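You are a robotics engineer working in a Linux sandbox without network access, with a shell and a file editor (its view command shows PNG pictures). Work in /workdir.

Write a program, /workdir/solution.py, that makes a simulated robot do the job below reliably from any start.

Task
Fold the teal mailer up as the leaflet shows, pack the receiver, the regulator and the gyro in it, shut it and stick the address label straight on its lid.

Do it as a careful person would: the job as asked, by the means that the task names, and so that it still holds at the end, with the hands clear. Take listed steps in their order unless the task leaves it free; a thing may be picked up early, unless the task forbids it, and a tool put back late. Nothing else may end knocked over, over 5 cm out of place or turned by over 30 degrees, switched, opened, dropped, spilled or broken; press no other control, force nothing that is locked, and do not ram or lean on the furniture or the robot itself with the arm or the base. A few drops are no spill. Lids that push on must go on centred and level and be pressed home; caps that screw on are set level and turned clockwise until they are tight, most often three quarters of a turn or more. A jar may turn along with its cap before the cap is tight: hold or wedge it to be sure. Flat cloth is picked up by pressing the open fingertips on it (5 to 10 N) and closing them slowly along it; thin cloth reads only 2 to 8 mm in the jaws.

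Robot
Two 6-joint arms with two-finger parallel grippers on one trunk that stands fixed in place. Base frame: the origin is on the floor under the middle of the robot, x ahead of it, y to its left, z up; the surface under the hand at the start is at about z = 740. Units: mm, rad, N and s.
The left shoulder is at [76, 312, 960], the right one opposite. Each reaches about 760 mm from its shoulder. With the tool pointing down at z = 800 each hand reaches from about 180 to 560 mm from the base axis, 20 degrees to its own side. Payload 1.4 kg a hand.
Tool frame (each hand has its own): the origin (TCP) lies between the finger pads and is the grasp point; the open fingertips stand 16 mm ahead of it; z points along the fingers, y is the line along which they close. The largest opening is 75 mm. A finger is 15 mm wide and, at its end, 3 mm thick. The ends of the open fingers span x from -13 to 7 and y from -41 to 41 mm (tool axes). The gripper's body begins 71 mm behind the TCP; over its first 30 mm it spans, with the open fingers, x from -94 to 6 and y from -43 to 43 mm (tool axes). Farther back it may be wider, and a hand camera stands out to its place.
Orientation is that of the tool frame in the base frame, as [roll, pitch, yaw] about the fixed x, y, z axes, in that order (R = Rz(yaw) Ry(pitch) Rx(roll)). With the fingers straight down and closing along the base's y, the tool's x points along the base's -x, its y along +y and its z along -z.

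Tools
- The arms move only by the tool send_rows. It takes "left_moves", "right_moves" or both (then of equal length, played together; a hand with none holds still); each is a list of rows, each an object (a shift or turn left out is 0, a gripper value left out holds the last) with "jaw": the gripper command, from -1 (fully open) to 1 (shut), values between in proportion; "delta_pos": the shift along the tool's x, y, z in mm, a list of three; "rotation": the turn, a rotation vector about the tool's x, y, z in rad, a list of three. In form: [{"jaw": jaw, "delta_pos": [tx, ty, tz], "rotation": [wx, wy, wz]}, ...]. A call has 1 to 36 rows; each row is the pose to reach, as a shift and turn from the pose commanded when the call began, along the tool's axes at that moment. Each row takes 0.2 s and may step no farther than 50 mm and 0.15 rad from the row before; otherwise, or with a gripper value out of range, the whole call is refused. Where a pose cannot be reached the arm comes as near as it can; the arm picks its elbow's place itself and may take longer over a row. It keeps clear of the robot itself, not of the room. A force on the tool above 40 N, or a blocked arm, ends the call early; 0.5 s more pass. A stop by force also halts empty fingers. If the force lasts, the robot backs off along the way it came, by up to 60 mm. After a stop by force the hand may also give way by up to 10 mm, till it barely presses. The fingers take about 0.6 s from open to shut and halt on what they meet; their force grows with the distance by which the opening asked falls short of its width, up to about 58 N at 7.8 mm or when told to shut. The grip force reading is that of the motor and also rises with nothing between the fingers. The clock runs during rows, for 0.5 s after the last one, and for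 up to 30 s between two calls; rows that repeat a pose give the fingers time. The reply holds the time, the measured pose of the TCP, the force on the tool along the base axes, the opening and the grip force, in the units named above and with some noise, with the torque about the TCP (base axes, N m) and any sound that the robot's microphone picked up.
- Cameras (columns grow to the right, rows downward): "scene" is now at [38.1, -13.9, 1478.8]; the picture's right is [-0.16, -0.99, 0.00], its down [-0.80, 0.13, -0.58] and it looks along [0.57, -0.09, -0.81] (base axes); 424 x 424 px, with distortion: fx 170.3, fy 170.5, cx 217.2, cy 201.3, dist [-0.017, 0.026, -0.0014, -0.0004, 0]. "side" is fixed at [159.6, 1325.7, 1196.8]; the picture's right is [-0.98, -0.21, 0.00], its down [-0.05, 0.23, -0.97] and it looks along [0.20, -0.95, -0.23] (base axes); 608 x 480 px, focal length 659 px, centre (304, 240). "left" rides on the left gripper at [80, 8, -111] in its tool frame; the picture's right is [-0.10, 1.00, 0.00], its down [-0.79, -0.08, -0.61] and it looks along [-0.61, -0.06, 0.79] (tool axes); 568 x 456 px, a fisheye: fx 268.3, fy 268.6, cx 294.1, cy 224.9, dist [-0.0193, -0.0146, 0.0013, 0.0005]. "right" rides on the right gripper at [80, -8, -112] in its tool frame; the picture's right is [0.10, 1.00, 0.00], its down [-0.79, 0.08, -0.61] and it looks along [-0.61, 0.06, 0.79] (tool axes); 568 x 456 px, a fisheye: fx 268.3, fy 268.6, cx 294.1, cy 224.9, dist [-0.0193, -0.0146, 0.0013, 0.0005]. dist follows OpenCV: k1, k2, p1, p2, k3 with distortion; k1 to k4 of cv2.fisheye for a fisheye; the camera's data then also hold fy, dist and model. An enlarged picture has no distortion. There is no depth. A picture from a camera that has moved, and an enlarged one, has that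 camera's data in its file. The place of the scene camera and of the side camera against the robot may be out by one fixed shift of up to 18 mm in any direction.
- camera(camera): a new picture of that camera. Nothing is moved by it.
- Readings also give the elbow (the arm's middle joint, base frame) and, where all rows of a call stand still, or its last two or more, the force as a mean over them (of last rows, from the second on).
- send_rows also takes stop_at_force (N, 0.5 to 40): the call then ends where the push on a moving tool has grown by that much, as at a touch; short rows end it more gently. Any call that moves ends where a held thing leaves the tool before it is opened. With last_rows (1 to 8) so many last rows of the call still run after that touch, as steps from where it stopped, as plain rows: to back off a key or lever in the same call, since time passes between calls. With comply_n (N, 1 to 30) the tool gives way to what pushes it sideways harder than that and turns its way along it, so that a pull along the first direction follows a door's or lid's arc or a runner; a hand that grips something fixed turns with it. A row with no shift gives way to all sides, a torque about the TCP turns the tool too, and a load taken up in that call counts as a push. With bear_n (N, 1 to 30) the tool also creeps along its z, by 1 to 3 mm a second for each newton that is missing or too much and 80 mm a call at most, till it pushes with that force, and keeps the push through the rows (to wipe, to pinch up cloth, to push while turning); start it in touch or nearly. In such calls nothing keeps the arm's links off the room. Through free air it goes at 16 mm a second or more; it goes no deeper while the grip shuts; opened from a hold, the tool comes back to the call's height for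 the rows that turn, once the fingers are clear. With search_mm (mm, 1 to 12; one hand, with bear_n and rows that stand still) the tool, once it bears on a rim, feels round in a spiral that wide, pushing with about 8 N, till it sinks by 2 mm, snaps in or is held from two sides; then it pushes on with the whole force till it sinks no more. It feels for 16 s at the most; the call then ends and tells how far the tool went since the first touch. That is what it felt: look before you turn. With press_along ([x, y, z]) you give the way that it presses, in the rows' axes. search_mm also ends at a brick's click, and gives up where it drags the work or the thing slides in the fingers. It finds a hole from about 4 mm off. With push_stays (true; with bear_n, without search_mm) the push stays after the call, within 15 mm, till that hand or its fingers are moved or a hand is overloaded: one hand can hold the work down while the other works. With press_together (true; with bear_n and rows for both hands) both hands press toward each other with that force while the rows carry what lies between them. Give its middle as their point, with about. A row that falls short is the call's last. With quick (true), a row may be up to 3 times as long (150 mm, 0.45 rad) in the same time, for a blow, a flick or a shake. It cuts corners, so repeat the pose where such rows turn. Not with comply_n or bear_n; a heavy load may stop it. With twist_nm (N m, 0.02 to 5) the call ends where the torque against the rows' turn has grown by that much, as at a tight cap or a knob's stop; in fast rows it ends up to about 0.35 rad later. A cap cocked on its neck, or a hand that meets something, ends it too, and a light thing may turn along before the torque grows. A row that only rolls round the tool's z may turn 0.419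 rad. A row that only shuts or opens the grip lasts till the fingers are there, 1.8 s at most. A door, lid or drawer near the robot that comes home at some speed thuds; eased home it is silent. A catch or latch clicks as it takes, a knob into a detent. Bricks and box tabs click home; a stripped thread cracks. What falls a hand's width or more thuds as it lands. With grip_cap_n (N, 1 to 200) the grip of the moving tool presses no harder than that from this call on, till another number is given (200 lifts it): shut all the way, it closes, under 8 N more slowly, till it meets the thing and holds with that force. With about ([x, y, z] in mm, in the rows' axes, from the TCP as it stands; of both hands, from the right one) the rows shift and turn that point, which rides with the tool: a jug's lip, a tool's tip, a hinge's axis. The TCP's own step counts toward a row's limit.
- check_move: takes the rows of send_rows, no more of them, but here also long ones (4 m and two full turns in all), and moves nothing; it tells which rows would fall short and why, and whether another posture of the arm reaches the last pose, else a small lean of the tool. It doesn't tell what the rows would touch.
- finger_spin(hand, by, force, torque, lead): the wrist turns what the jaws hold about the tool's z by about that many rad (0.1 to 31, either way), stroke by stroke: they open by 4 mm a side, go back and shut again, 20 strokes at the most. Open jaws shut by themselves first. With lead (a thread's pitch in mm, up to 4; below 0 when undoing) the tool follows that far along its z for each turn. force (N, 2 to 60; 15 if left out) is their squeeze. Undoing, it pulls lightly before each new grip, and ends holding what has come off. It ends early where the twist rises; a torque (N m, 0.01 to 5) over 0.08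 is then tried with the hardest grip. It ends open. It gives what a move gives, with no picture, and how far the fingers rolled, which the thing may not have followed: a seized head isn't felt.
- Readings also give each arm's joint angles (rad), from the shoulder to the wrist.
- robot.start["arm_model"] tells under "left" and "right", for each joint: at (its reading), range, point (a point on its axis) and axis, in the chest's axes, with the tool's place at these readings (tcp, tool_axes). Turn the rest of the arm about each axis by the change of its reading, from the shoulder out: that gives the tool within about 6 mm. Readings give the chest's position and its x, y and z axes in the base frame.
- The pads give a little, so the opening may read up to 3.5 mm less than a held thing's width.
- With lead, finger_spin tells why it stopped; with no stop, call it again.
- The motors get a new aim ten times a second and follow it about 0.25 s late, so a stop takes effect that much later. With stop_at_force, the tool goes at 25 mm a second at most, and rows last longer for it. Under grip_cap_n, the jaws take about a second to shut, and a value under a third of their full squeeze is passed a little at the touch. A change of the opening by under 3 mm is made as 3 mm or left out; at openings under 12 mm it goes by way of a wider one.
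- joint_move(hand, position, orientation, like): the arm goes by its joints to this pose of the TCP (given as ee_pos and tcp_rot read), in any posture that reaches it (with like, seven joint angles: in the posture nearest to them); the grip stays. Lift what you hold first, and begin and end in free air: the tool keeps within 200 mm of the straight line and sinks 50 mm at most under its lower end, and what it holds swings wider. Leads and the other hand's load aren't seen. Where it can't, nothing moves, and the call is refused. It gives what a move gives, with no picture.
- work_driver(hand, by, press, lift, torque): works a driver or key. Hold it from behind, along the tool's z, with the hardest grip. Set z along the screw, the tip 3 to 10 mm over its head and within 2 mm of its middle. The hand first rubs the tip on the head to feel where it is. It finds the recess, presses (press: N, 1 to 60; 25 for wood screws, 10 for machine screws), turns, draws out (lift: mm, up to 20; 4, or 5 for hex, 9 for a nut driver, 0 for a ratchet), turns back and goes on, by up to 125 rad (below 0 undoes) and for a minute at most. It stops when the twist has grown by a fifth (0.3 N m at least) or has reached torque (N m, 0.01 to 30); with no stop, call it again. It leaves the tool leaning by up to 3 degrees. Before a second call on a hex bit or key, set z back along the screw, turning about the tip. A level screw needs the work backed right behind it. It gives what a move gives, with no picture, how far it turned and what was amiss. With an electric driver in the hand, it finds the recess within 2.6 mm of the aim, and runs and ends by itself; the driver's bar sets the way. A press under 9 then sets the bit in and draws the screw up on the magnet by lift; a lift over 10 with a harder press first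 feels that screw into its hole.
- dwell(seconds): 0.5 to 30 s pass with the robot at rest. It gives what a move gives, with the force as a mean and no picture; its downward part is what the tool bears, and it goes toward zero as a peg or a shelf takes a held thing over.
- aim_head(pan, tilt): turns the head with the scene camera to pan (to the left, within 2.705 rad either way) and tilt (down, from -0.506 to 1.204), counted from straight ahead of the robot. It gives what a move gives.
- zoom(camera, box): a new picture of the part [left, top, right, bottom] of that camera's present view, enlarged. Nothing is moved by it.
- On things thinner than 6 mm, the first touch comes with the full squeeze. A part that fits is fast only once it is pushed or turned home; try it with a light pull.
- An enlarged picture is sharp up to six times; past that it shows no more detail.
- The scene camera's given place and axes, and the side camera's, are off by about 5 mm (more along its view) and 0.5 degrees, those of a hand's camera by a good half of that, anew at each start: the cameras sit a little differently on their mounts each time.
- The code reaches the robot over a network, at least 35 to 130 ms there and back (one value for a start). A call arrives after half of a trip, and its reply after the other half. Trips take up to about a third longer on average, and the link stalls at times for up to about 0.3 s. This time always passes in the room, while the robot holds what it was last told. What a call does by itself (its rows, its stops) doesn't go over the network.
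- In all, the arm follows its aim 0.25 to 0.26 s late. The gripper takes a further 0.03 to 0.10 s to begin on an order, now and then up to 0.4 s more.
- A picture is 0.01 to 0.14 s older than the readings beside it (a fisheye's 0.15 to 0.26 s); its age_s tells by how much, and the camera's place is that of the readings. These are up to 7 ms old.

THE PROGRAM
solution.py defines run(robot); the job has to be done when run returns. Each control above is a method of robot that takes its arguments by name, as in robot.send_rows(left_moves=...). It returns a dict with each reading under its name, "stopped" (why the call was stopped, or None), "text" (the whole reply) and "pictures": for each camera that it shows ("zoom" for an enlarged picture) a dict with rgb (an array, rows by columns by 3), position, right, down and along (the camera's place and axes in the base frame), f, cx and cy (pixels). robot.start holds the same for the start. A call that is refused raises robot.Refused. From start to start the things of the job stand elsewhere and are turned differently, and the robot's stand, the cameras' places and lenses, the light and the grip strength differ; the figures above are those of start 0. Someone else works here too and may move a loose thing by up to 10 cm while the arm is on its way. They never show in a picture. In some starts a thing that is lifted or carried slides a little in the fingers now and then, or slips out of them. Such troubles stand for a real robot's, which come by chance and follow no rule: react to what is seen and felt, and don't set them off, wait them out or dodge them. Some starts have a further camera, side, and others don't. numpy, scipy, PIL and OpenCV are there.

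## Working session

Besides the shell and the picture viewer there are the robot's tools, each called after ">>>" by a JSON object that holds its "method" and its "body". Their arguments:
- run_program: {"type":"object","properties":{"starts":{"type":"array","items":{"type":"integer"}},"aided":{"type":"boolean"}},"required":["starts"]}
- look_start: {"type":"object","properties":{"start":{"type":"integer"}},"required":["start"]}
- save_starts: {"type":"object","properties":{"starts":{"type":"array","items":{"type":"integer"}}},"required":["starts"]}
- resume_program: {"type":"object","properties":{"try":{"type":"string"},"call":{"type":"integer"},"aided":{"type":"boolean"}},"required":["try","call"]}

Start 0 reads:
clock: 0.0
left_ee_pos: [311.9, 537.5, 957.1]
left_tcp_rot: [3.129, 0.002, -3.138]
left_force: [0.1, -0.4, -0.6]
left_moment: [0.01, 0.01, 0.03]
left_gripper_width: 75.0
left_grip_force: 0.0
left_joint angles: [-0.672, 0.41, 0.0, 1.419, 1.304, 1.58, -0.67]
left_elbow: [158.1, 378.1, 1202.2]
right_ee_pos: [317.5, -105.8, 956.9]
right_tcp_rot: [-3.14, 0.007, -3.138]
right_force: [-0.7, -0.2, 0.5]
right_moment: [-0.02, -0.03, -0.02]
right_gripper_width: 75.0
right_grip_force: 0.0
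right_joint angles: [0.576, 0.33, 0.0, 1.529, 1.278, 1.576, 0.571]
right_elbow: [147.9, -242.9, 1210.0]
chest position: [-0.0, 0.0, 960.0]
chest axes: [[1.0, 0.0, 0.0], [0.0, 1.0, 0.0], [0.0, 0.0, 1.0]]
head pan, tilt: [-0.164, 0.949]
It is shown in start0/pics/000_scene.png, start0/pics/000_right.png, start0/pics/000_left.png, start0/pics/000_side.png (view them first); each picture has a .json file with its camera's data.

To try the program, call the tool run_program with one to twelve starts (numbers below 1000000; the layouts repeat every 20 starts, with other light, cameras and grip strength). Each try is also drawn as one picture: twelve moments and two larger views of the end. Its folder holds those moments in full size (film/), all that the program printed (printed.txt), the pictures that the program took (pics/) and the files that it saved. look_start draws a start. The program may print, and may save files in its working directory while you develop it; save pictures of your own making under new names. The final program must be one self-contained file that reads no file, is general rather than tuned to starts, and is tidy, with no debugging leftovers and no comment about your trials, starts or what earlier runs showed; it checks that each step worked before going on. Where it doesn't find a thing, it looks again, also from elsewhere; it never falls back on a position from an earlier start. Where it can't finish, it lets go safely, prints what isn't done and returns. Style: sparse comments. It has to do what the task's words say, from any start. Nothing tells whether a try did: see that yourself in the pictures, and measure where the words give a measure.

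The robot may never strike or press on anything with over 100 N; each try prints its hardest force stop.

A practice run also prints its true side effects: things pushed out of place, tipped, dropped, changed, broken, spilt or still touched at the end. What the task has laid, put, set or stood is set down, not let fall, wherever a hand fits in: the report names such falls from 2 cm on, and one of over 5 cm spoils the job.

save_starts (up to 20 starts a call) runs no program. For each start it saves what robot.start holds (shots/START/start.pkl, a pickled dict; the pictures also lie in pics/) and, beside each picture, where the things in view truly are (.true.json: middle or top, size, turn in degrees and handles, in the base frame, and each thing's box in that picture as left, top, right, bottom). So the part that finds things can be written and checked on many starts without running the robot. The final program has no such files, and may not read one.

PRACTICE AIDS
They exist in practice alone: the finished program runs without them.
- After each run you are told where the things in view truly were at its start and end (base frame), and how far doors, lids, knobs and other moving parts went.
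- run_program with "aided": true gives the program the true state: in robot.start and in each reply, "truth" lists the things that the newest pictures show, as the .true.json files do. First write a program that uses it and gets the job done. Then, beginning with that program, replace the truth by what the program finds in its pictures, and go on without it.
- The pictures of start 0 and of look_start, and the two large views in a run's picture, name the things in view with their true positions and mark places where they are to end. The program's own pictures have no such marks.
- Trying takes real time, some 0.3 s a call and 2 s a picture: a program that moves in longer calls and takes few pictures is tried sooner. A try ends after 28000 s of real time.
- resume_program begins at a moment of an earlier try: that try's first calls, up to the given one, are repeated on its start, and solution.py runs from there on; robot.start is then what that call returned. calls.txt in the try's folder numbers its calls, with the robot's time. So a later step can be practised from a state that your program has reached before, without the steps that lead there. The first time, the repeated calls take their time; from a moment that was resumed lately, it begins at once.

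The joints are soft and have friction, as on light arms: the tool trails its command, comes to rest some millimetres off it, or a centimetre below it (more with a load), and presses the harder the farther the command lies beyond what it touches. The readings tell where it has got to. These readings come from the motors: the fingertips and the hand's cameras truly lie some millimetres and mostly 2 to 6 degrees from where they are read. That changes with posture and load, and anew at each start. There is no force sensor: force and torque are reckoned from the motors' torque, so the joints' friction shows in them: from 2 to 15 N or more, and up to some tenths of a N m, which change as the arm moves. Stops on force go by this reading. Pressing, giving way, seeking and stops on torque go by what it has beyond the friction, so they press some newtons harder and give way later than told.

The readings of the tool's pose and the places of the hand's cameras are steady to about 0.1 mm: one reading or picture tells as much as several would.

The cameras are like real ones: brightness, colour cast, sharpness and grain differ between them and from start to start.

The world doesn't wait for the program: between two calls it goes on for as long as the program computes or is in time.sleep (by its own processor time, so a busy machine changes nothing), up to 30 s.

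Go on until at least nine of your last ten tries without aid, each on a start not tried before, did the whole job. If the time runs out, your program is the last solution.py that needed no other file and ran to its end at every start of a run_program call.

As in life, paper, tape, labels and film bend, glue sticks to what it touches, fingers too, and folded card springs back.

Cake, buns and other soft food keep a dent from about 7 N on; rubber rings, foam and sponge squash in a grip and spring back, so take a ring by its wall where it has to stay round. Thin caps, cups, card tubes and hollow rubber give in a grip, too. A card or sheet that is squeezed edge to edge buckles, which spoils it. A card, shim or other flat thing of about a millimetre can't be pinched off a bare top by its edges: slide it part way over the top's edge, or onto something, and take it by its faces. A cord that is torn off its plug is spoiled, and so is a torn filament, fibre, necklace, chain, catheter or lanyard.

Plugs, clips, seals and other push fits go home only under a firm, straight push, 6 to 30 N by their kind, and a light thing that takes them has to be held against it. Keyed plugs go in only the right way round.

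```bash
cd /workdir; ls -laR . | head -50; for f in start0/pics/*.json; do echo $f; cat $f; echo; done; nproc; free -g; python3 -V
```

```text
.:
total 16
drwxr-xr-x  4 agent agent 4096 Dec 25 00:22 .
drwxr-xr-x 22 root  root  4096 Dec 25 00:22 ..
drwxr-xr-x  2 agent agent 4096 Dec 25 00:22 pics
drwxr-xr-x  3 agent agent 4096 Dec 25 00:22 start0

./pics:
total 8
drwxr-xr-x 2 agent agent 4096 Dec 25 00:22 .
drwxr-xr-x 4 agent agent 4096 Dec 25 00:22 ..

./start0:
total 12
drwxr-xr-x 3 agent agent 4096 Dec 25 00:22 .
drwxr-xr-x 4 agent agent 4096 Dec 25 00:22 ..
drwxr-xr-x 2 agent agent 4096 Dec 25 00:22 pics

./start0/pics:
total 1388
drwxr-xr-x 2 agent agent   4096 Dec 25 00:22 .
drwxr-xr-x 3 agent agent   4096 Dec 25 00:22 ..
-rw-r--r-- 1 agent agent    274 Jan  1  1970 000_left.json
-rw-r--r-- 1 agent agent 416596 Jan  1  1970 000_left.png
-rw-r--r-- 1 agent agent    275 Jan  1  1970 000_right.json
-rw-r--r-- 1 agent agent 325217 Jan  1  1970 000_right.png
-rw-r--r-- 1 agent agent    273 Jan  1  1970 000_scene.json
-rw-r--r-- 1 agent agent 247005 Jan  1  1970 000_scene.png
-rw-r--r-- 1 agent agent    197 Jan  1  1970 000_side.json
-rw-r--r-- 1 agent agent 398586 Jan  1  1970 000_side.png
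start0/pics/000_left.json
{"position": [231.2, 543.3, 1068.2], "right": [0.0926, 0.9956, 0.0136], "down": [0.7861, -0.0815, 0.6128], "along": [0.6111, -0.0461, -0.7902], "f": 268.3, "cx": 294.1, "cy": 224.9, "fy": 268.6, "dist": [-0.0193, -0.0146, 0.0013, 0.0005], "model": "fisheye", "age_s": 0.234}
start0/pics/000_right.json
{"position": [236.5, -114.8, 1067.1], "right": [-0.1033, 0.9946, -0.0022], "down": [0.7818, 0.0825, 0.6181], "along": [0.6149, 0.0622, -0.7862], "f": 268.3, "cx": 294.1, "cy": 224.9, "fy": 268.6, "dist": [-0.0193, -0.0146, 0.0013, 0.0005], "model": "fisheye", "age_s": 0.167}
start0/pics/000_scene.json
{"position": [38.1, -13.9, 1478.8], "right": [-0.163, -0.9866, 0.0], "down": [-0.8026, 0.1326, -0.5816], "along": [0.5739, -0.0948, -0.8134], "f": 170.3, "cx": 217.2, "cy": 201.3, "fy": 170.5, "dist": [-0.017, 0.026, -0.0014, -0.0004, 0], "model": "radial", "age_s": 0.045}
start0/pics/000_side.json
{"position": [159.6, 1325.7, 1196.8], "right": [-0.978, -0.2086, 0.0], "down": [-0.0486, 0.2279, -0.9725], "along": [0.2029, -0.9511, -0.2331], "f": 659.4, "cx": 304.0, "cy": 240.0, "age_s": 0.016}
2
               total        used        free      shared  buff/cache   available
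Mem:               3           0           3           0           0           3
Swap:              0           0           0
Python 3.13.15
```

View /workdir/start0/pics/000_scene.png

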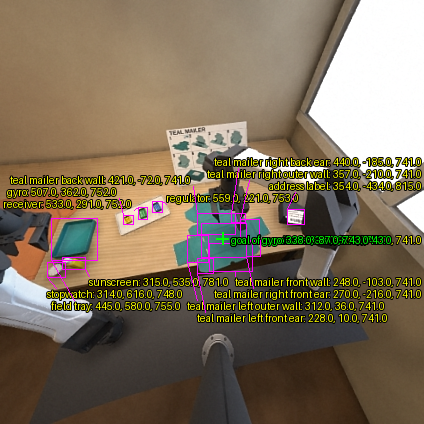

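View /workdir/start0/pics/000_right.png

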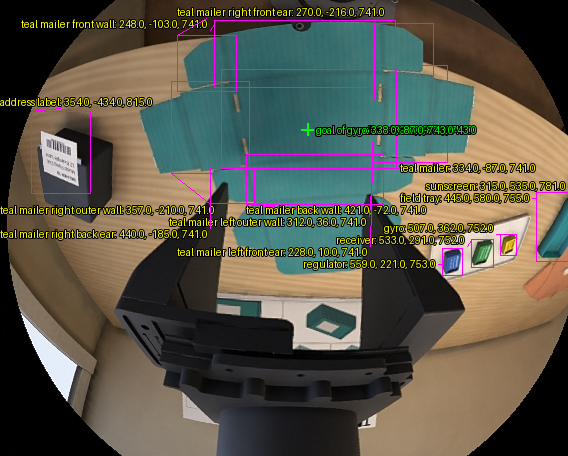

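View /workdir/start0/pics/000_left.png

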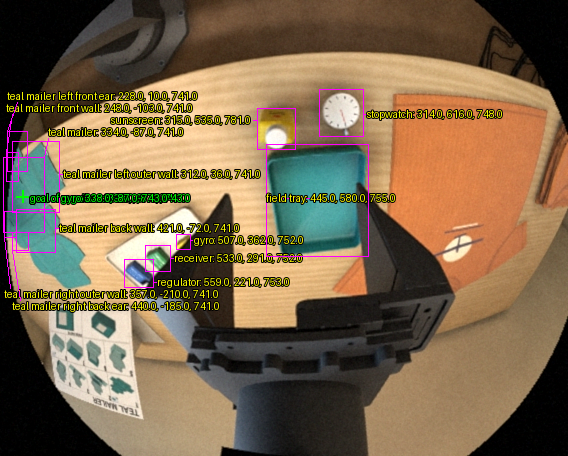

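View /workdir/start0/pics/000_side.png

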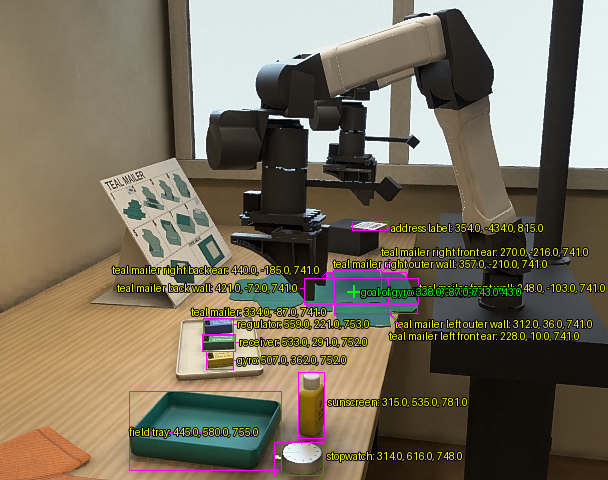

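>>> {"method": "save_starts", "body": {"starts": [0,1,2,3,4,5,6,7,8,9,10,11,12,13,14,15,16,17,18,19]}}

```text
shots/0: start.pkl, pics/000_scene.true.json, pics/000_right.true.json, pics/000_left.true.json, pics/000_side.true.json
shots/1: start.pkl, pics/000_scene.true.json, pics/000_right.true.json, pics/000_left.true.json, pics/000_side.true.json
shots/2: start.pkl, pics/000_scene.true.json, pics/000_right.true.json, pics/000_left.true.json, pics/000_side.true.json
shots/3: start.pkl, pics/000_scene.true.json, pics/000_right.true.json, pics/000_left.true.json, pics/000_side.true.json
shots/4: start.pkl, pics/000_scene.true.json, pics/000_right.true.json, pics/000_left.true.json, pics/000_side.true.json
shots/5: start.pkl, pics/000_scene.true.json, pics/000_right.true.json, pics/000_left.true.json, pics/000_side.true.json
shots/6: start.pkl, pics/000_scene.true.json, pics/000_right.true.json, pics/000_left.true.json, pics/000_side.true.json
shots/7: start.pkl, pics/000_scene.true.json, pics/000_right.true.json, pics/000_left.true.json, pics/000_side.true.json
shots/8: start.pkl, pics/000_scene.true.json, pics/000_right.true.json, pics/000_left.true.json, pics/000_side.true.json
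shots/9: start.pkl, pics/000_scene.true.json, pics/000_right.true.json, pics/000_left.true.json, pics/000_side.true.json
shots/10: start.pkl, pics/000_scene.true.json, pics/000_right.true.json, pics/000_left.true.json, pics/000_side.true.json
shots/11: start.pkl, pics/000_scene.true.json, pics/000_right.true.json, pics/000_left.true.json, pics/000_side.true.json
shots/12: start.pkl, pics/000_scene.true.json, pics/000_right.true.json, pics/000_left.true.json, pics/000_side.true.json
shots/13: start.pkl, pics/000_scene.true.json, pics/000_right.true.json, pics/000_left.true.json, pics/000_side.true.json
shots/14: start.pkl, pics/000_scene.true.json, pics/000_right.true.json, pics/000_left.true.json, pics/000_side.true.json
shots/15: start.pkl, pics/000_scene.true.json, pics/000_right.true.json, pics/000_left.true.json, pics/000_side.true.json
shots/16: start.pkl, pics/000_scene.true.json, pics/000_right.true.json, pics/000_left.true.json, pics/000_side.true.json
shots/17: start.pkl, pics/000_scene.true.json, pics/000_right.true.json, pics/000_left.true.json, pics/000_side.true.json
shots/18: start.pkl, pics/000_scene.true.json, pics/000_right.true.json, pics/000_left.true.json, pics/000_side.true.json
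shots/19: start.pkl, pics/000_scene.true.json, pics/000_right.true.json, pics/000_left.true.json, pics/000_side.true.json
```

```bash
cd /workdir; cat > solution.py <<'EOF'
import numpy as np
from PIL import Image
def run(robot):
    s = robot.start
    for k,v in s.items():
        if k!='pictures': print(k, v)
    print([m for m in dir(robot) if not m.startswith('_')])
    r = robot.send_rows(right_moves=[{"delta_pos":[0,-30*i,0]} for i in range(1,8)])
    print(r['text'])
    for k,v in r.items():
        if k not in('pictures','text'): print(k, v)
    print(r['pictures'].keys())
    r = robot.zoom(camera='scene', box=[155,110,255,210])
    print(r['text'])
    print({k:v for k,v in r['pictures']['zoom'].items() if k!='rgb'}, r['pictures']['zoom']['rgb'].shape)
    r = robot.zoom(camera='scene', box=[165,120,215,170])
    r = robot.zoom(camera='scene', box=[205,120,255,170])
    r = robot.zoom(camera='scene', box=[165,140,215,190])
    r = robot.zoom(camera='scene', box=[205,140,255,190])
    r = robot.zoom(camera='scene', box=[165,170,285,290])
EOF
```

```text
(no output)
```

>>> {"method": "run_program", "body": {"starts": [0], "aided": true}}

```text
start 0: the program ran to its end; ended at 3 s after 7 calls; force stops 0; side effects: none; picture: runs/002_start0/film.png
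truly, at the start (base frame, mm): teal mailer middle [334.0, -87.0, 741.0], turned -80.0 degrees; receiver middle [533.0, 291.0, 752.0], turned 17.0 degrees; teal mailer inside top [338.0, -87.0, 743.0], turned -80.0 degrees; regulator middle [559.0, 221.0, 753.0], turned 24.0 degrees; gyro middle [507.0, 362.0, 752.0], turned 26.0 degrees; address label middle [354.0, -434.0, 815.0], turned -109.0 degrees; sunscreen middle [315.0, 535.0, 781.0], turned -100.0 degrees; stopwatch middle [314.0, 616.0, 748.0], turned -75.0 degrees; teal mailer front wall middle [248.0, -103.0, 741.0], turned to -0.0 degrees (shut 90.0, open 0.0); teal mailer back wall middle [421.0, -72.0, 741.0], turned to -0.0 degrees (shut 90.0, open 0.0); teal mailer right outer wall middle [357.0, -210.0, 741.0], turned to -0.0 degrees (shut 90.0, open 0.0); teal mailer right front ear middle [270.0, -216.0, 741.0], turned to -0.0 degrees (shut 90.0, open 0.0); field tray middle [445.0, 580.0, 755.0], turned 0.0 degrees; teal mailer left outer wall middle [312.0, 36.0, 741.0], turned to -0.0 degrees (shut 90.0, open 0.0); teal mailer left front ear middle [228.0, 10.0, 741.0], turned to -0.0 degrees (shut 90.0, open 0.0); teal mailer right back ear middle [440.0, -185.0, 741.0], turned to 0.0 degrees (shut 90.0, open 0.0)
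truly, at the end (base frame, mm): teal mailer middle [334.0, -87.0, 741.0], turned -80.0 degrees; receiver middle [533.0, 291.0, 752.0], turned 17.0 degrees; teal mailer inside top [338.0, -87.0, 743.0], turned -80.0 degrees; regulator middle [559.0, 221.0, 753.0], turned 24.0 degrees; gyro middle [507.0, 362.0, 752.0], turned 26.0 degrees; address label middle [354.0, -434.0, 815.0], turned -109.0 degrees; sunscreen middle [315.0, 535.0, 781.0], turned -100.0 degrees; stopwatch middle [314.0, 616.0, 748.0], turned -75.0 degrees; teal mailer right inner wall middle [369.0, -278.0, 741.0], turned to 0.0 degrees (shut 90.0, open 0.0); teal mailer right wall top middle [363.0, -245.0, 741.0], turned to 0.0 degrees (shut 90.0, open 0.0); label feeder middle [399.0, -450.0, 777.0], turned -109.0 degrees; teal mailer right front ear middle [270.0, -216.0, 741.0], turned to -0.0 degrees (shut 90.0, open 0.0); teal mailer right outer wall middle [357.0, -210.0, 741.0], turned to -0.0 degrees (shut 90.0, open 0.0); field tray middle [445.0, 580.0, 755.0], turned 0.0 degrees; teal mailer right back ear middle [440.0, -185.0, 741.0], turned to 0.0 degrees (shut 90.0, open 0.0); teal mailer front wall middle [248.0, -103.0, 741.0], turned to -0.0 degrees (shut 90.0, open 0.0)
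truly, parts that move: teal mailer front wall turns from 90 (shut) to 0 (open) degrees: -0 at the start, -0 to -0 on the way, -0 at the end; teal mailer back wall turns from 90 (shut) to 0 (open) degrees: -0 at the start, -0 to -0 on the way, -0 at the end; teal mailer right outer wall turns from 90 (shut) to 0 (open) degrees: -0 at the start, -0 to -0 on the way, -0 at the end; teal mailer right front ear turns from 90 (shut) to 0 (open) degrees: -0 at the start, -0 to -0 on the way, -0 at the end; teal mailer left outer wall turns from 90 (shut) to 0 (open) degrees: -0 at the start, -0 to -0 on the way, -0 at the end; teal mailer left front ear turns from 90 (shut) to 0 (open) degrees: -0 at the start, -0 to -0 on the way, -0 at the end; teal mailer right back ear turns from 90 (shut) to 0 (open) degrees: 0 at the start, 0 to 0 on the way, 0 at the end; teal mailer right inner wall turns from 90 (shut) to 0 (open) degrees: 0 at the start, 0 to 0 on the way, 0 at the end
], 'size': [52.0, 32.0, 18.0], 'yaw': 24.0, 'tilt': 0, 'foot_top_z': [744.0, 762.0]}, {'name': 'gyro', 'centre': [507.0, 362.0, 752.0], 'size': [42.0, 30.0, 16.0], 'yaw': 26.0, 'tilt': 0, 'foot_top_z': [744.0, 760.0]}, {'name': 'address label', 'centre': [354.0, -434.0, 815.0], 'size': [85.0, 70.0, 0.0], 'yaw': -109.0, 'tilt': 0, 'foot_top_z': [815.0, 816.0]}, {'name': 'sunscreen', 'centre': [315.0, 535.0, 781.0], 'size': [40.0, 26.0, 82.0], 'yaw': -100.0, 'tilt': 0, 'foot_top_z': [740.0, 822.0]}, {'name': 'stopwatch', 'centre': [314.0, 616.0, 748.0], 'size': [52.0, 60.0, 17.0], 'yaw': -75.0, 'tilt': 0, 'foot_top_z': [740.0, 757.0]}, {'name': 'teal mailer right inner wall', 'centre': [369.0, -278.0, 741.0], 'handles': [[373.0, -301.0, 741.0]], 'moves': 'turns', 'axis': [-0.98, -0.18, 0.0], 'pivot': [364.0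, -248.0, 741.0], 'now': 0.0, 'shut_open': [90.0, 0.0]}, {'name': 'teal mailer right wall top', 'centre': [363.0, -245.0, 741.0], 'moves': 'turns', 'axis': [-0.98, -0.18, 0.0], 'pivot': [362.0, -241.0, 741.0], 'now': 0.0, 'shut_open': [90.0, 0.0]}, {'name': 'label feeder', 'centre': [399.0, -450.0, 777.0], 'size': [120.0, 118.0, 75.0], 'yaw': -109.0, 'tilt': 0, 'foot_top_z': [740.0, 815.0]}, {'name': 'teal mailer right front ear', 'centre': [270.0, -216.0, 741.0], 'handles': [[277.0, -235.0, 741.0]], 'moves': 'turns', 'axis': [-0.98, -0.18, 0.0], 'pivot': [263.0, -192.0, 741.0], 'now': -0.0, 'shut_open': [90.0, 0.0]}, {'name': 'teal mailer right outer wall', 'centre': [357.0, -210.0, 741.0], 'moves': 'turns', 'axis': [-0.98, -0.18, 0.0], 'pivot': [351.0, -179.0, 741.0], 'now': -0.0, 'shut_open': [90.0, 0.0]}, {'name': 'field tray', 'centre': [445.0, 580.0, 755.0], 'size': [170.0, 130.0, 30.0], 'yaw': 0.0, 'tilt': 0, 'foot_top_z': [740.0, 770.0]}, {'name': 'teal mailer right back ear', 'centre': [440.0, -185.0, 741.0], 'handles': [[440.0, -205.0, 741.0]], 'moves': 'turns', 'axis': [-0.98, -0.18, 0.0], 'pivot': [438.0, -160.0, 741.0], 'now': 0.0, 'shut_open': [90.0, 0.0]}, {'name': 'teal mailer front wall', 'centre': [248.0, -103.0, 741.0], 'moves': 'turns', 'axis': [-0.18, 0.98, 0.0], 'pivot': [279.0, -98.0, 741.0], 'now': -0.0, 'shut_open': [90.0, 0.0]}]
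dict_keys([])
4.24 times; it has an f, cx and cy of its own
{'position': array([  38.1,  -13.9, 1478.8]), 'right': array([-0.163 , -0.9866,  0.    ]), 'down': array([-0.8026,  0.1326, -0.5816]), 'along': array([ 0.5739, -0.0948, -0.8134]), 'f': 721.4, 'cx': 263.6, 'cy': 386.6, 'age_s': 0.03} (424, 424, 3)
```

```bash
cd /workdir; ls -R runs | head -60; cat runs/002_start0/printed.txt | cut -c1-3000; cat runs/002_start0/calls.txt; for f in shots/0/pics/*.true.json; do echo $f; cat $f; echo; done
```

```text
runs:
002_start0

runs/002_start0:
calls.txt
film
film.png
pics
printed.txt
solution.py

runs/002_start0/film:
00_0s.png
01_0s.png
02_0s.png
03_0s.png
04_0s.png
05_0s.png
06_3s.png
07_3s.png
08_3s.png
09_3s.png
10_3s.png
11_3s.png

runs/002_start0/pics:
000_left.json
000_left.png
000_right.json
000_right.png
000_scene.json
000_scene.png
000_side.json
000_side.png
002_zoom.json
002_zoom.png
003_zoom.json
003_zoom.png
004_zoom.json
004_zoom.png
005_zoom.json
005_zoom.png
006_zoom.json
006_zoom.png
007_zoom.json
007_zoom.png
stopped None
text clock: 0.0
left_ee_pos: [311.9, 537.5, 957.1]
left_tcp_rot: [3.129, 0.002, -3.138]
left_force: [0.1, -0.4, -0.6]
left_moment: [0.01, 0.01, 0.03]
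left_gripper_width: 75.0
left_grip_force: 0.0
left_joint angles: [-0.672, 0.41, 0.0, 1.419, 1.304, 1.58, -0.67]
left_elbow: [158.1, 378.1, 1202.2]
right_ee_pos: [317.5, -105.8, 956.9]
right_tcp_rot: [-3.14, 0.007, -3.138]
right_force: [-0.7, -0.2, 0.5]
right_moment: [-0.02, -0.03, -0.02]
right_gripper_width: 75.0
right_grip_force: 0.0
right_joint angles: [0.576, 0.33, 0.0, 1.529, 1.278, 1.576, 0.571]
right_elbow: [147.9, -242.9, 1210.0]
chest position: [-0.0, 0.0, 960.0]
chest axes: [[1.0, 0.0, 0.0], [0.0, 1.0, 0.0], [0.0, 0.0, 1.0]]
head pan, tilt: [-0.164, 0.949]
clock 0.0
left_ee_pos [311.9, 537.5, 957.1]
left_tcp_rot [3.129, 0.002, -3.138]
left_force [0.1, -0.4, -0.6]
left_moment [0.01, 0.01, 0.03]
left_gripper_width 75.0
left_grip_force 0.0
left_joint angles [-0.672, 0.41, 0.0, 1.419, 1.304, 1.58, -0.67]
left_elbow [158.1, 378.1, 1202.2]
right_ee_pos [317.5, -105.8, 956.9]
right_tcp_rot [-3.14, 0.007, -3.138]
right_force [-0.7, -0.2, 0.5]
right_moment [-0.02, -0.03, -0.02]
right_gripper_width 75.0
right_grip_force 0.0
right_joint angles [0.576, 0.33, 0.0, 1.529, 1.278, 1.576, 0.571]
right_elbow [147.9, -242.9, 1210.0]
chest position [-0.0, 0.0, 960.0]
chest axes [[1.0, 0.0, 0.0], [0.0, 1.0, 0.0], [0.0, 0.0, 1.0]]
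head pan, tilt [-0.164, 0.949]
truth [{'name': 'teal mailer', 'centre': [334.0, -87.0, 741.0], 'size': [186.0, 113.0, 3.0], 'yaw': -80.0, 'tilt': 0, 'foot_top_z': [740.0, 743.0]}, {'name': 'receiver', 'centre': [533.0, 291.0, 752.0], 'size': [56.0, 34.0, 16.0], 'yaw': 17.0, 'tilt': 0, 'foot_top_z': [744.0, 760.0]}, {'name': 'teal mailer inside', 'top': [338.0, -87.0, 743.0], 'size': [142.0, 86.0], 'yaw': -80.0}, {'name': 'regulator', 'centre': [559.0, 221.0, 753.0], 'size': [52.0, 32.0, 18.0], 'yaw': 24.0, 'tilt': 0, 'foot_top_z': [744.0, 762.0]}, {'name': 'gyro', 'centre': [507.0, 362.0, 752.0], 'size': [42.0, 30.0, 16.0], 'yaw': 26.0, 'tilt': 0, 'foot_top_z': [744.0, 760.0]}, {'name': 'address label', 'centre': [354.0, -434.0, 815.0], 'size': [85.0, 70.0, 0.0], 'yaw': -109.0, 'tilt': 0, 'foot_top_z': [815.0, 816.0]}, {'name': 'sunscreen', 'centre': [315.0, 535.0, 781.0], 'size': [40.0, 26.0, 82.0], 'yaw': -100.0, 'tilt': 0, 'foot_top_z': [740.0, 822.0]}, {'name': 'stopwatch', 'centre': [314.0, 616.0, 748.0], 'size': [52.0, 60.0, 17.0], 'yaw': -75.0, 'tilt': 0, 'foot_top_z': [740.0, 757.0]}, {'name': 'teal mailer front wall', 'centre': [248.0, -103.0, 741.0], 'moves': 'turns', 'axis': [-0.18, 0.98, 0.0], 'pivot': [279.0, -98.0, 741.0], 'now': -0.0, 'shut_open': [90.0, 0.0]}, {'name': 'teal mailer back wall', 'centre': [421.0, -72.0, 741.0], 'moves': 'turns', 'axis': [0.18, -0.98, 0.0], 'pivot': [390.0, -77.0, 741.0], 'now': -0.0, 'shut_open': [90.0, 0.0]}, {'name': 'teal mailer right outer wall', 'centre': [357.0, -210.0, 741.0], 'moves': 'turns', 'axis': [-0.98, -0.18, 0.0], 'pivot': [351.0, -179.0, 741.0], 'now': -0.0, 'shut_open': [90.0, 0.0]}, {'name': 'teal mailer right front ear', 'centre': [270.0, -216.0, 741.0], 'handles': [[277.0, -235.0, 741.0]], 'moves': 'turns',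 'axis': [-0.98, -0.18, 0.0], 'pivot': [263.0, -192.0, 741.0], 'now': -0.0, 'shut_open': [90.0, 0.0]}, {'name': 'field tray', 'centre': [445.0, 580.0, 755.0], 'size': [170.0, 130.0, 30.0], 'yaw': 0.0, 'tilt': 0, 'foot_top_z': [740.0, 770.0]}, {'name': 'teal mailer left outer wall', 'centre': [312.0, 36.0, 741.0], 'moves': 'turns', 'axis': [0.98, 0.18, 0.0], 'pivot': [317.0, 4.0, 741.0], 'now': -0.0, 'shut_open': [90.0, 0.0]}, {'name': 'teal mailer left front ear', 'centre': [228.0, 10.0, 741.0], 'handles': [[229.0, 30.0, 741.0]], 'moves': 'turns', 'axis': [0.98, 0.18, 0.0], 'pivot': [231.0, -15.0, 741.0], 'now': -0.0, 'shut_open': [90.0, 0.0]}, {'name': 'teal mailer right back ear', 'centre': [440.0, -185.0, 741.0], 'handles': [[440.0, -205.0, 741.0]], 'moves': 'turns', 'axis': [-0.98, -0.18, 0.0], 'pivot': [438.0, -160.0, 741.0], 'now': 0.0, 'shut_open': [90.0, 0.0]}]
arm_model {'left': {'at': [-0.67265, 0.41015, 0.0, 1.4193, 1.30324, 1.57987, -0.66951], 'range': [[-2.58309, 3.01942], [-1.53589, 2.05949], [0.0, 0.0], [0.03491, 3.05433], [-1.53589, 1.53589], [0.03491, 3.10669], [-2.05949, 2.05949]], 'point': [[60.0, 300.0, -40.9], [75.7, 312.4, 0.0], [75.7, 312.4, 0.0], [158.0, 378.0, 242.1], [355.3, 535.2, 237.4], [386.7, 560.2, 163.8], [355.8, 536.0, 128.1]], 'axis': [[0.0, 0.0, -1.0], [-0.623, 0.7822, 0.0], [0.0, 0.0, 0.0], [-0.623, 0.7822, 0.0], [-0.623, 0.7822, 0.0], [0.7822, 0.623, 0.0088], [-0.0012, -0.0127, 0.9999]], 'slides': [False, False, False, False, False, False, False], 'tcp': [312.0, 537.5, -2.9], 'tool_axes': [[-1.0, -0.0032, -0.0012], [-0.0032, 0.9999, 0.0127], [0.0012, 0.0127, -0.9999]]}, 'right': {'at': [0.57526, 0.32952, 0.0, 1.52943, 1.2781, 1.57621, 0.57107], 'range': [[-2.58309, 3.01942], [-1.53589, 2.05949], [0.0, 0.0], [0.03491, 3.05433], [-1.53589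, 1.53589], [0.03491, 3.10669], [-2.05949, 2.05949]], 'point': [[60.0, -300.0, -40.9], [76.8, -289.1, 0.0], [76.8, -289.1, 0.0], [148.4, -242.6, 249.8], [359.8, -105.5, 237.7], [393.3, -83.9, 163.9], [360.4, -105.5, 128.4]], 'axis': [[0.0, 0.0, 1.0], [-0.5441, 0.8391, 0.0], [0.0, 0.0, 0.0], [-0.5441, 0.8391, 0.0], [-0.5441, 0.8391, 0.0], [-0.839, -0.544, -0.0045], [0.0068, -0.0021, -1.0]], 'slides': [False, False, False, False, False, False, False], 'tcp': [317.3, -105.9, -2.9], 'tool_axes': [[-1.0, -0.0043, -0.0068], [-0.0042, 1.0, -0.0022], [0.0068, -0.0021, -1.0]]}}
['Refused', 'start']
clock: 2.1
left_ee_pos: [312.0, 537.5, 957.1]
left_tcp_rot: [3.129, 0.002, -3.138]
left_force: [-0.2, -0.6, -0.1]
left_moment: [0.0, 0.0, -0.03]
left_gripper_width: 75.0
left_grip_force: 0.1
left_joint angles: [-0.672, 0.41, 0.0, 1.419, 1.304, 1.58, -0.67]
left_elbow: [158.1, 378.1, 1202.2]
right_ee_pos: [319.2, -316.5, 957.2]
right_tcp_rot: [-3.133, -0.002, -3.14]
right_force: [1.1, 0.1, 0.4]
right_moment: [0.0, -0.02, -0.03]
right_gripper_width: 75.0
right_grip_force: 0.1
right_joint angles: [-0.049, 0.124, 0.0, 1.784, 1.234, 1.58, -0.051]
right_elbow: [113.0, -303.0, 1222.0]
right joints allow a turn about the tool's z of: [2.269, -2.094]
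chest position: [-0.0, 0.0, 960.0]
chest axes: [[1.0, 0.0, 0.0], [0.0, 1.0, 0.0], [0.0, 0.0, 1.0]]
head pan, tilt: [-0.164, 0.949]
stopped None
clock 2.1
left_ee_pos [312.0, 537.5, 957.1]
left_tcp_rot [3.129, 0.002, -3.138]
left_force [-0.2, -0.6, -0.1]
left_moment [0.0, 0.0, -0.03]
left_gripper_width 75.0
left_grip_force 0.1
left_joint angles [-0.672, 0.41, 0.0, 1.419, 1.304, 1.58, -0.67]
left_elbow [158.1, 378.1, 1202.2]
right_ee_pos [319.2, -316.5, 957.2]
right_tcp_rot [-3.133, -0.002, -3.14]
right_force [1.1, 0.1, 0.4]
right_moment [0.0, -0.02, -0.03]
right_gripper_width 75.0
right_grip_force 0.1
right_joint angles [-0.049, 0.124, 0.0, 1.784, 1.234, 1.58, -0.051]
right_elbow [113.0, -303.0, 1222.0]
right joints allow a turn about the tool's z of [2.269, -2.094]
chest position [-0.0, 0.0, 960.0]
chest axes [[1.0, 0.0, 0.0], [0.0, 1.0, 0.0], [0.0, 0.0, 1.0]]
head pan, tilt [-0.164, 0.949]
truth [{'name': 'teal mailer', 'centre': [334.0, -87.0, 741.0], 'size': [186.0, 113.0, 3.0], 'yaw': -80.0, 'tilt': 0, 'foot_top_z': [740.0, 743.0]}, {'name': 'receiver', 'centre': [533.0, 291.0, 752.0], 'size': [56.0, 34.0, 16.0], 'yaw': 17.0, 'tilt': 0, 'foot_top_z': [744.0, 760.0]}, {'name': 'teal mailer inside', 'top': [338.0, -87.0, 743.0], 'size': [142.0, 86.0], 'yaw': -80.0}, {'name': 'regulator', 'centre': [559.0, 221.0, 753.0], 'size': [52.0, 32.0, 18.0], 'yaw': 24.0, 'tilt': 0, 'foot_top_z': [744.0, 762.0]}, {'name': 'gyro', 'centre': [507.0, 362.0, 752.0], 'size': [42.0, 30.0, 16.0], 'yaw': 26.0, 'tilt': 0, 'foot_top_z': [744.0, 760.0]}, {'name': 'address label', 'centre': [354.0, -434.0, 815.0], 'size': [85.0, 70.0, 0.0], 'yaw': -109.0, 'tilt': 0, 'foot_top_z': [815.0, 816.0]}, {'name': 'sunscreen', 'centre': [315.0, 535.0, 781.0], 'size': [40.0, 26.0, 82.0], 'yaw': -100.0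, 'tilt': 0, 'foot_top_z': [740.0, 822.0]}, {'name': 'stopwatch', 'centre': [314.0, 616.0, 748.0], 'size': [52.0, 60.0, 17.0], 'yaw': -75.0, 'tilt': 0, 'foot_top_z': [740.0, 757.0]}, {'name': 'teal mailer right inner wall', 'centre': [369.0, -278.0, 741.0], 'handles': [[373.0, -301.0, 741.0]], 'moves': 'turns', 'axis': [-0.98, -0.18, 0.0], 'pivot': [364.0, -248.0, 741.0], 'now': 0.0, 'shut_open': [90.0, 0.0]}, {'name': 'teal mailer right wall top', 'centre': [363.0, -245.0, 741.0], 'moves': 'turns', 'axis': [-0.98, -0.18, 0.0], 'pivot': [362.0, -241.0, 741.0], 'now': 0.0, 'shut_open': [90.0, 0.0]}, {'name': 'label feeder', 'centre': [399.0, -450.0, 777.0], 'size': [120.0, 118.0, 75.0], 'yaw': -109.0, 'tilt': 0, 'foot_top_z': [740.0, 815.0]}, {'name': 'teal mailer right front ear', 'centre': [270.0, -216.0, 741.0], 'handles': [[277.0, -235.0, 741.0]], 'moves': 'turns', 'axis': [-0.98, -0.18, 0.0], 'pivot': [263.0, -192.0, 741.0], 'now': -0.0, 'shut_open': [90.0, 0.0]}, {'name': 'teal mailer right outer wall', 'centre': [357.0, -210.0, 741.0], 'moves': 'turns', 'axis': [-0.98, -0.18, 0.0], 'pivot': [351.0, -179.0, 741.0], 'now': -0.0, 'shut_open': [90.0, 0.0]}, {'name': 'field tray', 'centre': [445.0, 580.0, 755.0], 'size': [170.0, 130.0, 30.0], 'yaw': 0.0, 'tilt': 0, 'foot_top_z': [740.0, 770.0]}, {'name': 'teal mailer right back ear', 'centre': [440.0, -185.0, 741.0], 'handles': [[440.0, -205.0, 741.0]], 'moves': 'turns', 'axis': [-0.98, -0.18, 0.0], 'pivot': [438.0, -160.0, 741.0], 'now': 0.0, 'shut_open': [90.0, 0.0]}, {'name': 'teal mailer front wall', 'centre': [248.0, -103.0, 741.0], 'moves': 'turns', 'axis': [-0.18, 0.98, 0.0], 'pivot': [279.0, -98.0, 741.0], 'now': -0.0, 'shut_open': [90.0, 0.0]}]
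dict_keys([])
4.24 times; it has an f, cx and cy of its own
{'position': array([  38.1,  -13.9, 1478.8]), 'right': array([-0.163 , -0.9866,  0.    ]), 'down': array([-0.8026,  0.1326, -0.5816]), 'along': array([ 0.5739, -0.0948, -0.8134]), 'f': 721.4, 'cx': 263.6, 'cy': 386.6, 'age_s': 0.03} (424, 424, 3)
1 2.1 s send_rows
2 2.2 s zoom
3 2.3 s zoom
4 2.4 s zoom
5 2.5 s zoom
6 2.6 s zoom
7 2.7 s zoom
shots/0/pics/000_left.true.json
{"time_s": 0.0, "things": [{"name": "teal mailer", "centre": [334.0, -87.0, 741.0], "size": [186.0, 113.0, 3.0], "yaw": -80.0, "tilt": 0, "foot_top_z": [740.0, 743.0], "box": [3, 157, 44, 232]}, {"name": "receiver", "centre": [533.0, 291.0, 752.0], "size": [56.0, 34.0, 16.0], "yaw": 17.0, "tilt": 0, "foot_top_z": [744.0, 760.0], "box": [145, 245, 170, 271]}, {"name": "teal mailer inside", "top": [338.0, -87.0, 743.0], "size": [142.0, 86.0], "yaw": -80.0}, {"name": "regulator", "centre": [559.0, 221.0, 753.0], "size": [52.0, 32.0, 18.0], "yaw": 24.0, "tilt": 0, "foot_top_z": [744.0, 762.0], "box": [124, 259, 153, 287]}, {"name": "gyro", "centre": [507.0, 362.0, 752.0], "size": [42.0, 30.0, 16.0], "yaw": 26.0, "tilt": 0, "foot_top_z": [744.0, 760.0], "box": [176, 234, 190, 249]}, {"name": "address label", "centre": [354.0, -434.0, 815.0], "size": [85.0, 70.0, 0.0], "yaw": -109.0, "tilt": 0, "foot_top_z": [815.0, 816.0]}, {"name": "sunscreen", "centre": [315.0, 535.0, 781.0], "size": [40.0, 26.0, 82.0], "yaw": -100.0, "tilt": 0, "foot_top_z": [740.0, 822.0], "box": [257, 108, 295, 149]}, {"name": "stopwatch", "centre": [314.0, 616.0, 748.0], "size": [52.0, 60.0, 17.0], "yaw": -75.0, "tilt": 0, "foot_top_z": [740.0, 757.0], "box": [319, 89, 363, 136]}, {"name": "teal mailer front wall", "centre": [248.0, -103.0, 741.0], "moves": "turns", "axis": [-0.18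, 0.98, 0.0], "pivot": [279.0, -98.0, 741.0], "now": -0.0, "shut_open": [90.0, 0.0], "box": [6, 152, 18, 181]}, {"name": "teal mailer back wall", "centre": [421.0, -72.0, 741.0], "moves": "turns", "axis": [0.18, -0.98, 0.0], "pivot": [390.0, -77.0, 741.0], "now": -0.0, "shut_open": [90.0, 0.0], "box": [16, 209, 55, 252]}, {"name": "teal mailer right outer wall", "centre": [357.0, -210.0, 741.0], "moves": "turns", "axis": [-0.98, -0.18, 0.0], "pivot": [351.0, -179.0, 741.0], "now": -0.0, "shut_open": [90.0, 0.0], "box": [4, 211, 16, 237]}, {"name": "teal mailer right front ear", "centre": [270.0, -216.0, 741.0], "handles": [[277.0, -235.0, 741.0]], "moves": "turns", "axis": [-0.98, -0.18, 0.0], "pivot": [263.0, -192.0, 741.0], "now": -0.0, "shut_open": [90.0, 0.0]}, {"name": "field tray", "centre": [445.0, 580.0, 755.0], "size": [170.0, 130.0, 30.0], "yaw": 0.0, "tilt": 0, "foot_top_z": [740.0, 770.0], "box": [266, 144, 368, 256]}, {"name": "teal mailer left outer wall", "centre": [312.0, 36.0, 741.0], "moves": "turns", "axis": [0.98, 0.18, 0.0], "pivot": [317.0, 4.0, 741.0], "now": -0.0, "shut_open": [90.0, 0.0], "box": [12, 141, 59, 212]}, {"name": "teal mailer left front ear", "centre": [228.0, 10.0, 741.0], "handles": [[229.0, 30.0, 741.0]], "moves": "turns", "axis": [0.98, 0.18, 0.0], "pivot": [231.0, -15.0, 741.0], "now": -0.0, "shut_open": [90.0, 0.0], "box": [7, 131, 27, 171]}, {"name": "teal mailer right back ear", "centre": [440.0, -185.0, 741.0], "handles": [[440.0, -205.0, 741.0]], "moves": "turns", "axis": [-0.98, -0.18, 0.0], "pivot": [438.0, -160.0, 741.0], "now": 0.0, "shut_open": [90.0, 0.0], "box": [12, 232, 28, 250]}]}
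shots/0/pics/000_right.true.json
{"time_s": 0.0, "things": [{"name": "teal mailer", "centre": [334.0, -87.0, 741.0], "size": [186.0, 113.0, 3.0], "yaw": -80.0, "tilt": 0, "foot_top_z": [740.0, 743.0], "box": [221, 69, 396, 168]}, {"name": "receiver", "centre": [533.0, 291.0, 752.0], "size": [56.0, 34.0, 16.0], "yaw": 17.0, "tilt": 0, "foot_top_z": [744.0, 760.0], "box": [471, 239, 493, 267]}, {"name": "teal mailer inside", "top": [338.0, -87.0, 743.0], "size": [142.0, 86.0], "yaw": -80.0}, {"name": "regulator", "centre": [559.0, 221.0, 753.0], "size": [52.0, 32.0, 18.0], "yaw": 24.0, "tilt": 0, "foot_top_z": [744.0, 762.0], "box": [442, 248, 462, 275]}, {"name": "gyro", "centre": [507.0, 362.0, 752.0], "size": [42.0, 30.0, 16.0], "yaw": 26.0, "tilt": 0, "foot_top_z": [744.0, 760.0], "box": [500, 234, 516, 255]}, {"name": "address label", "centre": [354.0, -434.0, 815.0], "size": [85.0, 70.0, 0.0], "yaw": -109.0, "tilt": 0, "foot_top_z": [815.0, 816.0], "box": [31, 111, 90, 193]}, {"name": "sunscreen", "centre": [315.0, 535.0, 781.0], "size": [40.0, 26.0, 82.0], "yaw": -100.0, "tilt": 0, "foot_top_z": [740.0, 822.0], "box": [572, 174, 584, 196]}, {"name": "stopwatch", "centre": [314.0, 616.0, 748.0], "size": [52.0, 60.0, 17.0], "yaw": -75.0, "tilt": 0, "foot_top_z": [740.0, 757.0]}, {"name": "teal mailer front wall", "centre": [248.0, -103.0, 741.0], "moves": "turns", "axis": [-0.18, 0.98, 0.0], "pivot": [279.0, -98.0, 741.0], "now": -0.0, "shut_open": [90.0, 0.0], "box": [214, 20, 395, 87]}, {"name": "teal mailer back wall", "centre": [421.0, -72.0, 741.0], "moves": "turns", "axis": [0.18, -0.98, 0.0], "pivot": [390.0, -77.0, 741.0], "now": -0.0, "shut_open": [90.0, 0.0], "box": [246, 154, 383, 204]}, {"name": "teal mailer right outer wall", "centre": [357.0, -210.0, 741.0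], "moves": "turns", "axis": [-0.98, -0.18, 0.0], "pivot": [351.0, -179.0, 741.0], "now": -0.0, "shut_open": [90.0, 0.0], "box": [171, 81, 249, 173]}, {"name": "teal mailer right front ear", "centre": [270.0, -216.0, 741.0], "handles": [[277.0, -235.0, 741.0]], "moves": "turns", "axis": [-0.98, -0.18, 0.0], "pivot": [263.0, -192.0, 741.0], "now": -0.0, "shut_open": [90.0, 0.0], "box": [177, 35, 236, 91]}, {"name": "field tray", "centre": [445.0, 580.0, 755.0], "size": [170.0, 130.0, 30.0], "yaw": 0.0, "tilt": 0, "foot_top_z": [740.0, 770.0], "box": [536, 192, 584, 261]}, {"name": "teal mailer left outer wall", "centre": [312.0, 36.0, 741.0], "moves": "turns", "axis": [0.98, 0.18, 0.0], "pivot": [317.0, 4.0, 741.0], "now": -0.0, "shut_open": [90.0, 0.0], "box": [373, 65, 447, 162]}, {"name": "teal mailer left front ear", "centre": [228.0, 10.0, 741.0], "handles": [[229.0, 30.0, 741.0]], "moves": "turns", "axis": [0.98, 0.18, 0.0], "pivot": [231.0, -15.0, 741.0], "now": -0.0, "shut_open": [90.0, 0.0], "box": [374, 23, 433, 79]}, {"name": "teal mailer right back ear", "centre": [440.0, -185.0, 741.0], "handles": [[440.0, -205.0, 741.0]], "moves": "turns", "axis": [-0.98, -0.18, 0.0], "pivot": [438.0, -160.0, 741.0], "now": 0.0, "shut_open": [90.0, 0.0], "box": [210, 167, 254, 203]}]}
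shots/0/pics/000_scene.true.json
{"time_s": 0.0, "things": [{"name": "teal mailer", "centre": [334.0, -87.0, 741.0], "size": [186.0, 113.0, 3.0], "yaw": -80.0, "tilt": 0, "foot_top_z": [740.0, 743.0], "box": [201, 223, 246, 257]}, {"name": "receiver", "centre": [533.0, 291.0, 752.0], "size": [56.0, 34.0, 16.0], "yaw": 17.0, "tilt": 0, "foot_top_z": [744.0, 760.0], "box": [138, 207, 147, 219]}, {"name": "teal mailer inside", "top": [338.0, -87.0, 743.0], "size": [142.0, 86.0], "yaw": -80.0}, {"name": "regulator", "centre": [559.0, 221.0, 753.0], "size": [52.0, 32.0, 18.0], "yaw": 24.0, "tilt": 0, "foot_top_z": [744.0, 762.0], "box": [152, 201, 162, 212]}, {"name": "gyro", "centre": [507.0, 362.0, 752.0], "size": [42.0, 30.0, 16.0], "yaw": 26.0, "tilt": 0, "foot_top_z": [744.0, 760.0], "box": [123, 215, 133, 224]}, {"name": "address label", "centre": [354.0, -434.0, 815.0], "size": [85.0, 70.0, 0.0], "yaw": -109.0, "tilt": 0, "foot_top_z": [815.0, 816.0], "box": [287, 209, 304, 224]}, {"name": "sunscreen", "centre": [315.0, 535.0, 781.0], "size": [40.0, 26.0, 82.0], "yaw": -100.0, "tilt": 0, "foot_top_z": [740.0, 822.0], "box": [62, 257, 85, 269]}, {"name": "stopwatch", "centre": [314.0, 616.0, 748.0], "size": [52.0, 60.0, 17.0], "yaw": -75.0, "tilt": 0, "foot_top_z": [740.0, 757.0], "box": [47, 262, 65, 277]}, {"name": "teal mailer front wall", "centre": [248.0, -103.0, 741.0], "moves": "turns", "axis": [-0.18, 0.98, 0.0], "pivot": [279.0, -98.0, 741.0], "now": -0.0, "shut_open": [90.0, 0.0], "box": [209, 243, 252, 271]}, {"name": "teal mailer back wall", "centre": [421.0, -72.0, 741.0], "moves": "turns", "axis": [0.18, -0.98, 0.0], "pivot": [390.0, -77.0, 741.0], "now": -0.0, "shut_open": [90.0, 0.0], "box": [197, 213, 235, 234]}, {"name": "teal mailer right outer wall",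 "centre": [357.0, -210.0, 741.0], "moves": "turns", "axis": [-0.98, -0.18, 0.0], "pivot": [351.0, -179.0, 741.0], "now": -0.0, "shut_open": [90.0, 0.0], "box": [240, 219, 259, 243]}, {"name": "teal mailer right front ear", "centre": [270.0, -216.0, 741.0], "handles": [[277.0, -235.0, 741.0]], "moves": "turns", "axis": [-0.98, -0.18, 0.0], "pivot": [263.0, -192.0, 741.0], "now": -0.0, "shut_open": [90.0, 0.0], "box": [246, 241, 260, 256]}, {"name": "field tray", "centre": [445.0, 580.0, 755.0], "size": [170.0, 130.0, 30.0], "yaw": 0.0, "tilt": 0, "foot_top_z": [740.0, 770.0], "box": [51, 218, 97, 260]}, {"name": "teal mailer left outer wall", "centre": [312.0, 36.0, 741.0], "moves": "turns", "axis": [0.98, 0.18, 0.0], "pivot": [317.0, 4.0, 741.0], "now": -0.0, "shut_open": [90.0, 0.0], "box": [187, 235, 208, 262]}, {"name": "teal mailer left front ear", "centre": [228.0, 10.0, 741.0], "handles": [[229.0, 30.0, 741.0]], "moves": "turns", "axis": [0.98, 0.18, 0.0], "pivot": [231.0, -15.0, 741.0], "now": -0.0, "shut_open": [90.0, 0.0], "box": [197, 258, 213, 273]}, {"name": "teal mailer right back ear", "centre": [440.0, -185.0, 741.0], "handles": [[440.0, -205.0, 741.0]], "moves": "turns", "axis": [-0.98, -0.18, 0.0], "pivot": [438.0, -160.0, 741.0], "now": 0.0, "shut_open": [90.0, 0.0], "box": [231, 213, 245, 222]}]}
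shots/0/pics/000_side.true.json
{"time_s": 0.0, "things": [{"name": "teal mailer", "centre": [334.0, -87.0, 741.0], "size": [186.0, 113.0, 3.0], "yaw": -80.0, "tilt": 0, "foot_top_z": [740.0, 743.0], "box": [333, 278, 388, 304]}, {"name": "receiver", "centre": [533.0, 291.0, 752.0], "size": [56.0, 34.0, 16.0], "yaw": 17.0, "tilt": 0, "foot_top_z": [744.0, 760.0], "box": [202, 334, 235, 351]}, {"name": "teal mailer inside", "top": [338.0, -87.0, 743.0], "size": [142.0, 86.0], "yaw": -80.0}, {"name": "regulator", "centre": [559.0, 221.0, 753.0], "size": [52.0, 32.0, 18.0], "yaw": 24.0, "tilt": 0, "foot_top_z": [744.0, 762.0], "box": [203, 318, 233, 335]}, {"name": "gyro", "centre": [507.0, 362.0, 752.0], "size": [42.0, 30.0, 16.0], "yaw": 26.0, "tilt": 0, "foot_top_z": [744.0, 760.0], "box": [206, 351, 233, 369]}, {"name": "address label", "centre": [354.0, -434.0, 815.0], "size": [85.0, 70.0, 0.0], "yaw": -109.0, "tilt": 0, "foot_top_z": [815.0, 816.0], "box": [352, 221, 387, 230]}, {"name": "sunscreen", "centre": [315.0, 535.0, 781.0], "size": [40.0, 26.0, 82.0], "yaw": -100.0, "tilt": 0, "foot_top_z": [740.0, 822.0], "box": [298, 372, 324, 438]}, {"name": "stopwatch", "centre": [314.0, 616.0, 748.0], "size": [52.0, 60.0, 17.0], "yaw": -75.0, "tilt": 0, "foot_top_z": [740.0, 757.0], "box": [274, 442, 323, 475]}, {"name": "teal mailer front wall", "centre": [248.0, -103.0, 741.0], "moves": "turns", "axis": [-0.18, 0.98, 0.0], "pivot": [279.0, -98.0, 741.0], "now": -0.0, "shut_open": [90.0, 0.0], "box": [381, 278, 418, 304]}, {"name": "teal mailer back wall", "centre": [421.0, -72.0, 741.0], "moves": "turns", "axis": [0.18, -0.98, 0.0], "pivot": [390.0, -77.0, 741.0], "now": -0.0, "shut_open": [90.0, 0.0], "box": [304, 278, 334, 304]}, {"name": "teal mailer right outer wall",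 "centre": [357.0, -210.0, 741.0], "moves": "turns", "axis": [-0.98, -0.18, 0.0], "pivot": [351.0, -179.0, 741.0], "now": -0.0, "shut_open": [90.0, 0.0], "box": [333, 270, 381, 278]}, {"name": "teal mailer right front ear", "centre": [270.0, -216.0, 741.0], "handles": [[277.0, -235.0, 741.0]], "moves": "turns", "axis": [-0.98, -0.18, 0.0], "pivot": [263.0, -192.0, 741.0], "now": -0.0, "shut_open": [90.0, 0.0], "box": [381, 272, 406, 278]}, {"name": "field tray", "centre": [445.0, 580.0, 755.0], "size": [170.0, 130.0, 30.0], "yaw": 0.0, "tilt": 0, "foot_top_z": [740.0, 770.0], "box": [129, 391, 281, 470]}, {"name": "teal mailer left outer wall", "centre": [312.0, 36.0, 741.0], "moves": "turns", "axis": [0.98, 0.18, 0.0], "pivot": [317.0, 4.0, 741.0], "now": -0.0, "shut_open": [90.0, 0.0], "box": [334, 303, 391, 315]}, {"name": "teal mailer left front ear", "centre": [228.0, 10.0, 741.0], "handles": [[229.0, 30.0, 741.0]], "moves": "turns", "axis": [0.98, 0.18, 0.0], "pivot": [231.0, -15.0, 741.0], "now": -0.0, "shut_open": [90.0, 0.0], "box": [389, 303, 417, 313]}, {"name": "teal mailer right back ear", "centre": [440.0, -185.0, 741.0], "handles": [[440.0, -205.0, 741.0]], "moves": "turns", "axis": [-0.98, -0.18, 0.0], "pivot": [438.0, -160.0, 741.0], "now": 0.0, "shut_open": [90.0, 0.0], "box": [326, 272, 332, 278]}]}
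```

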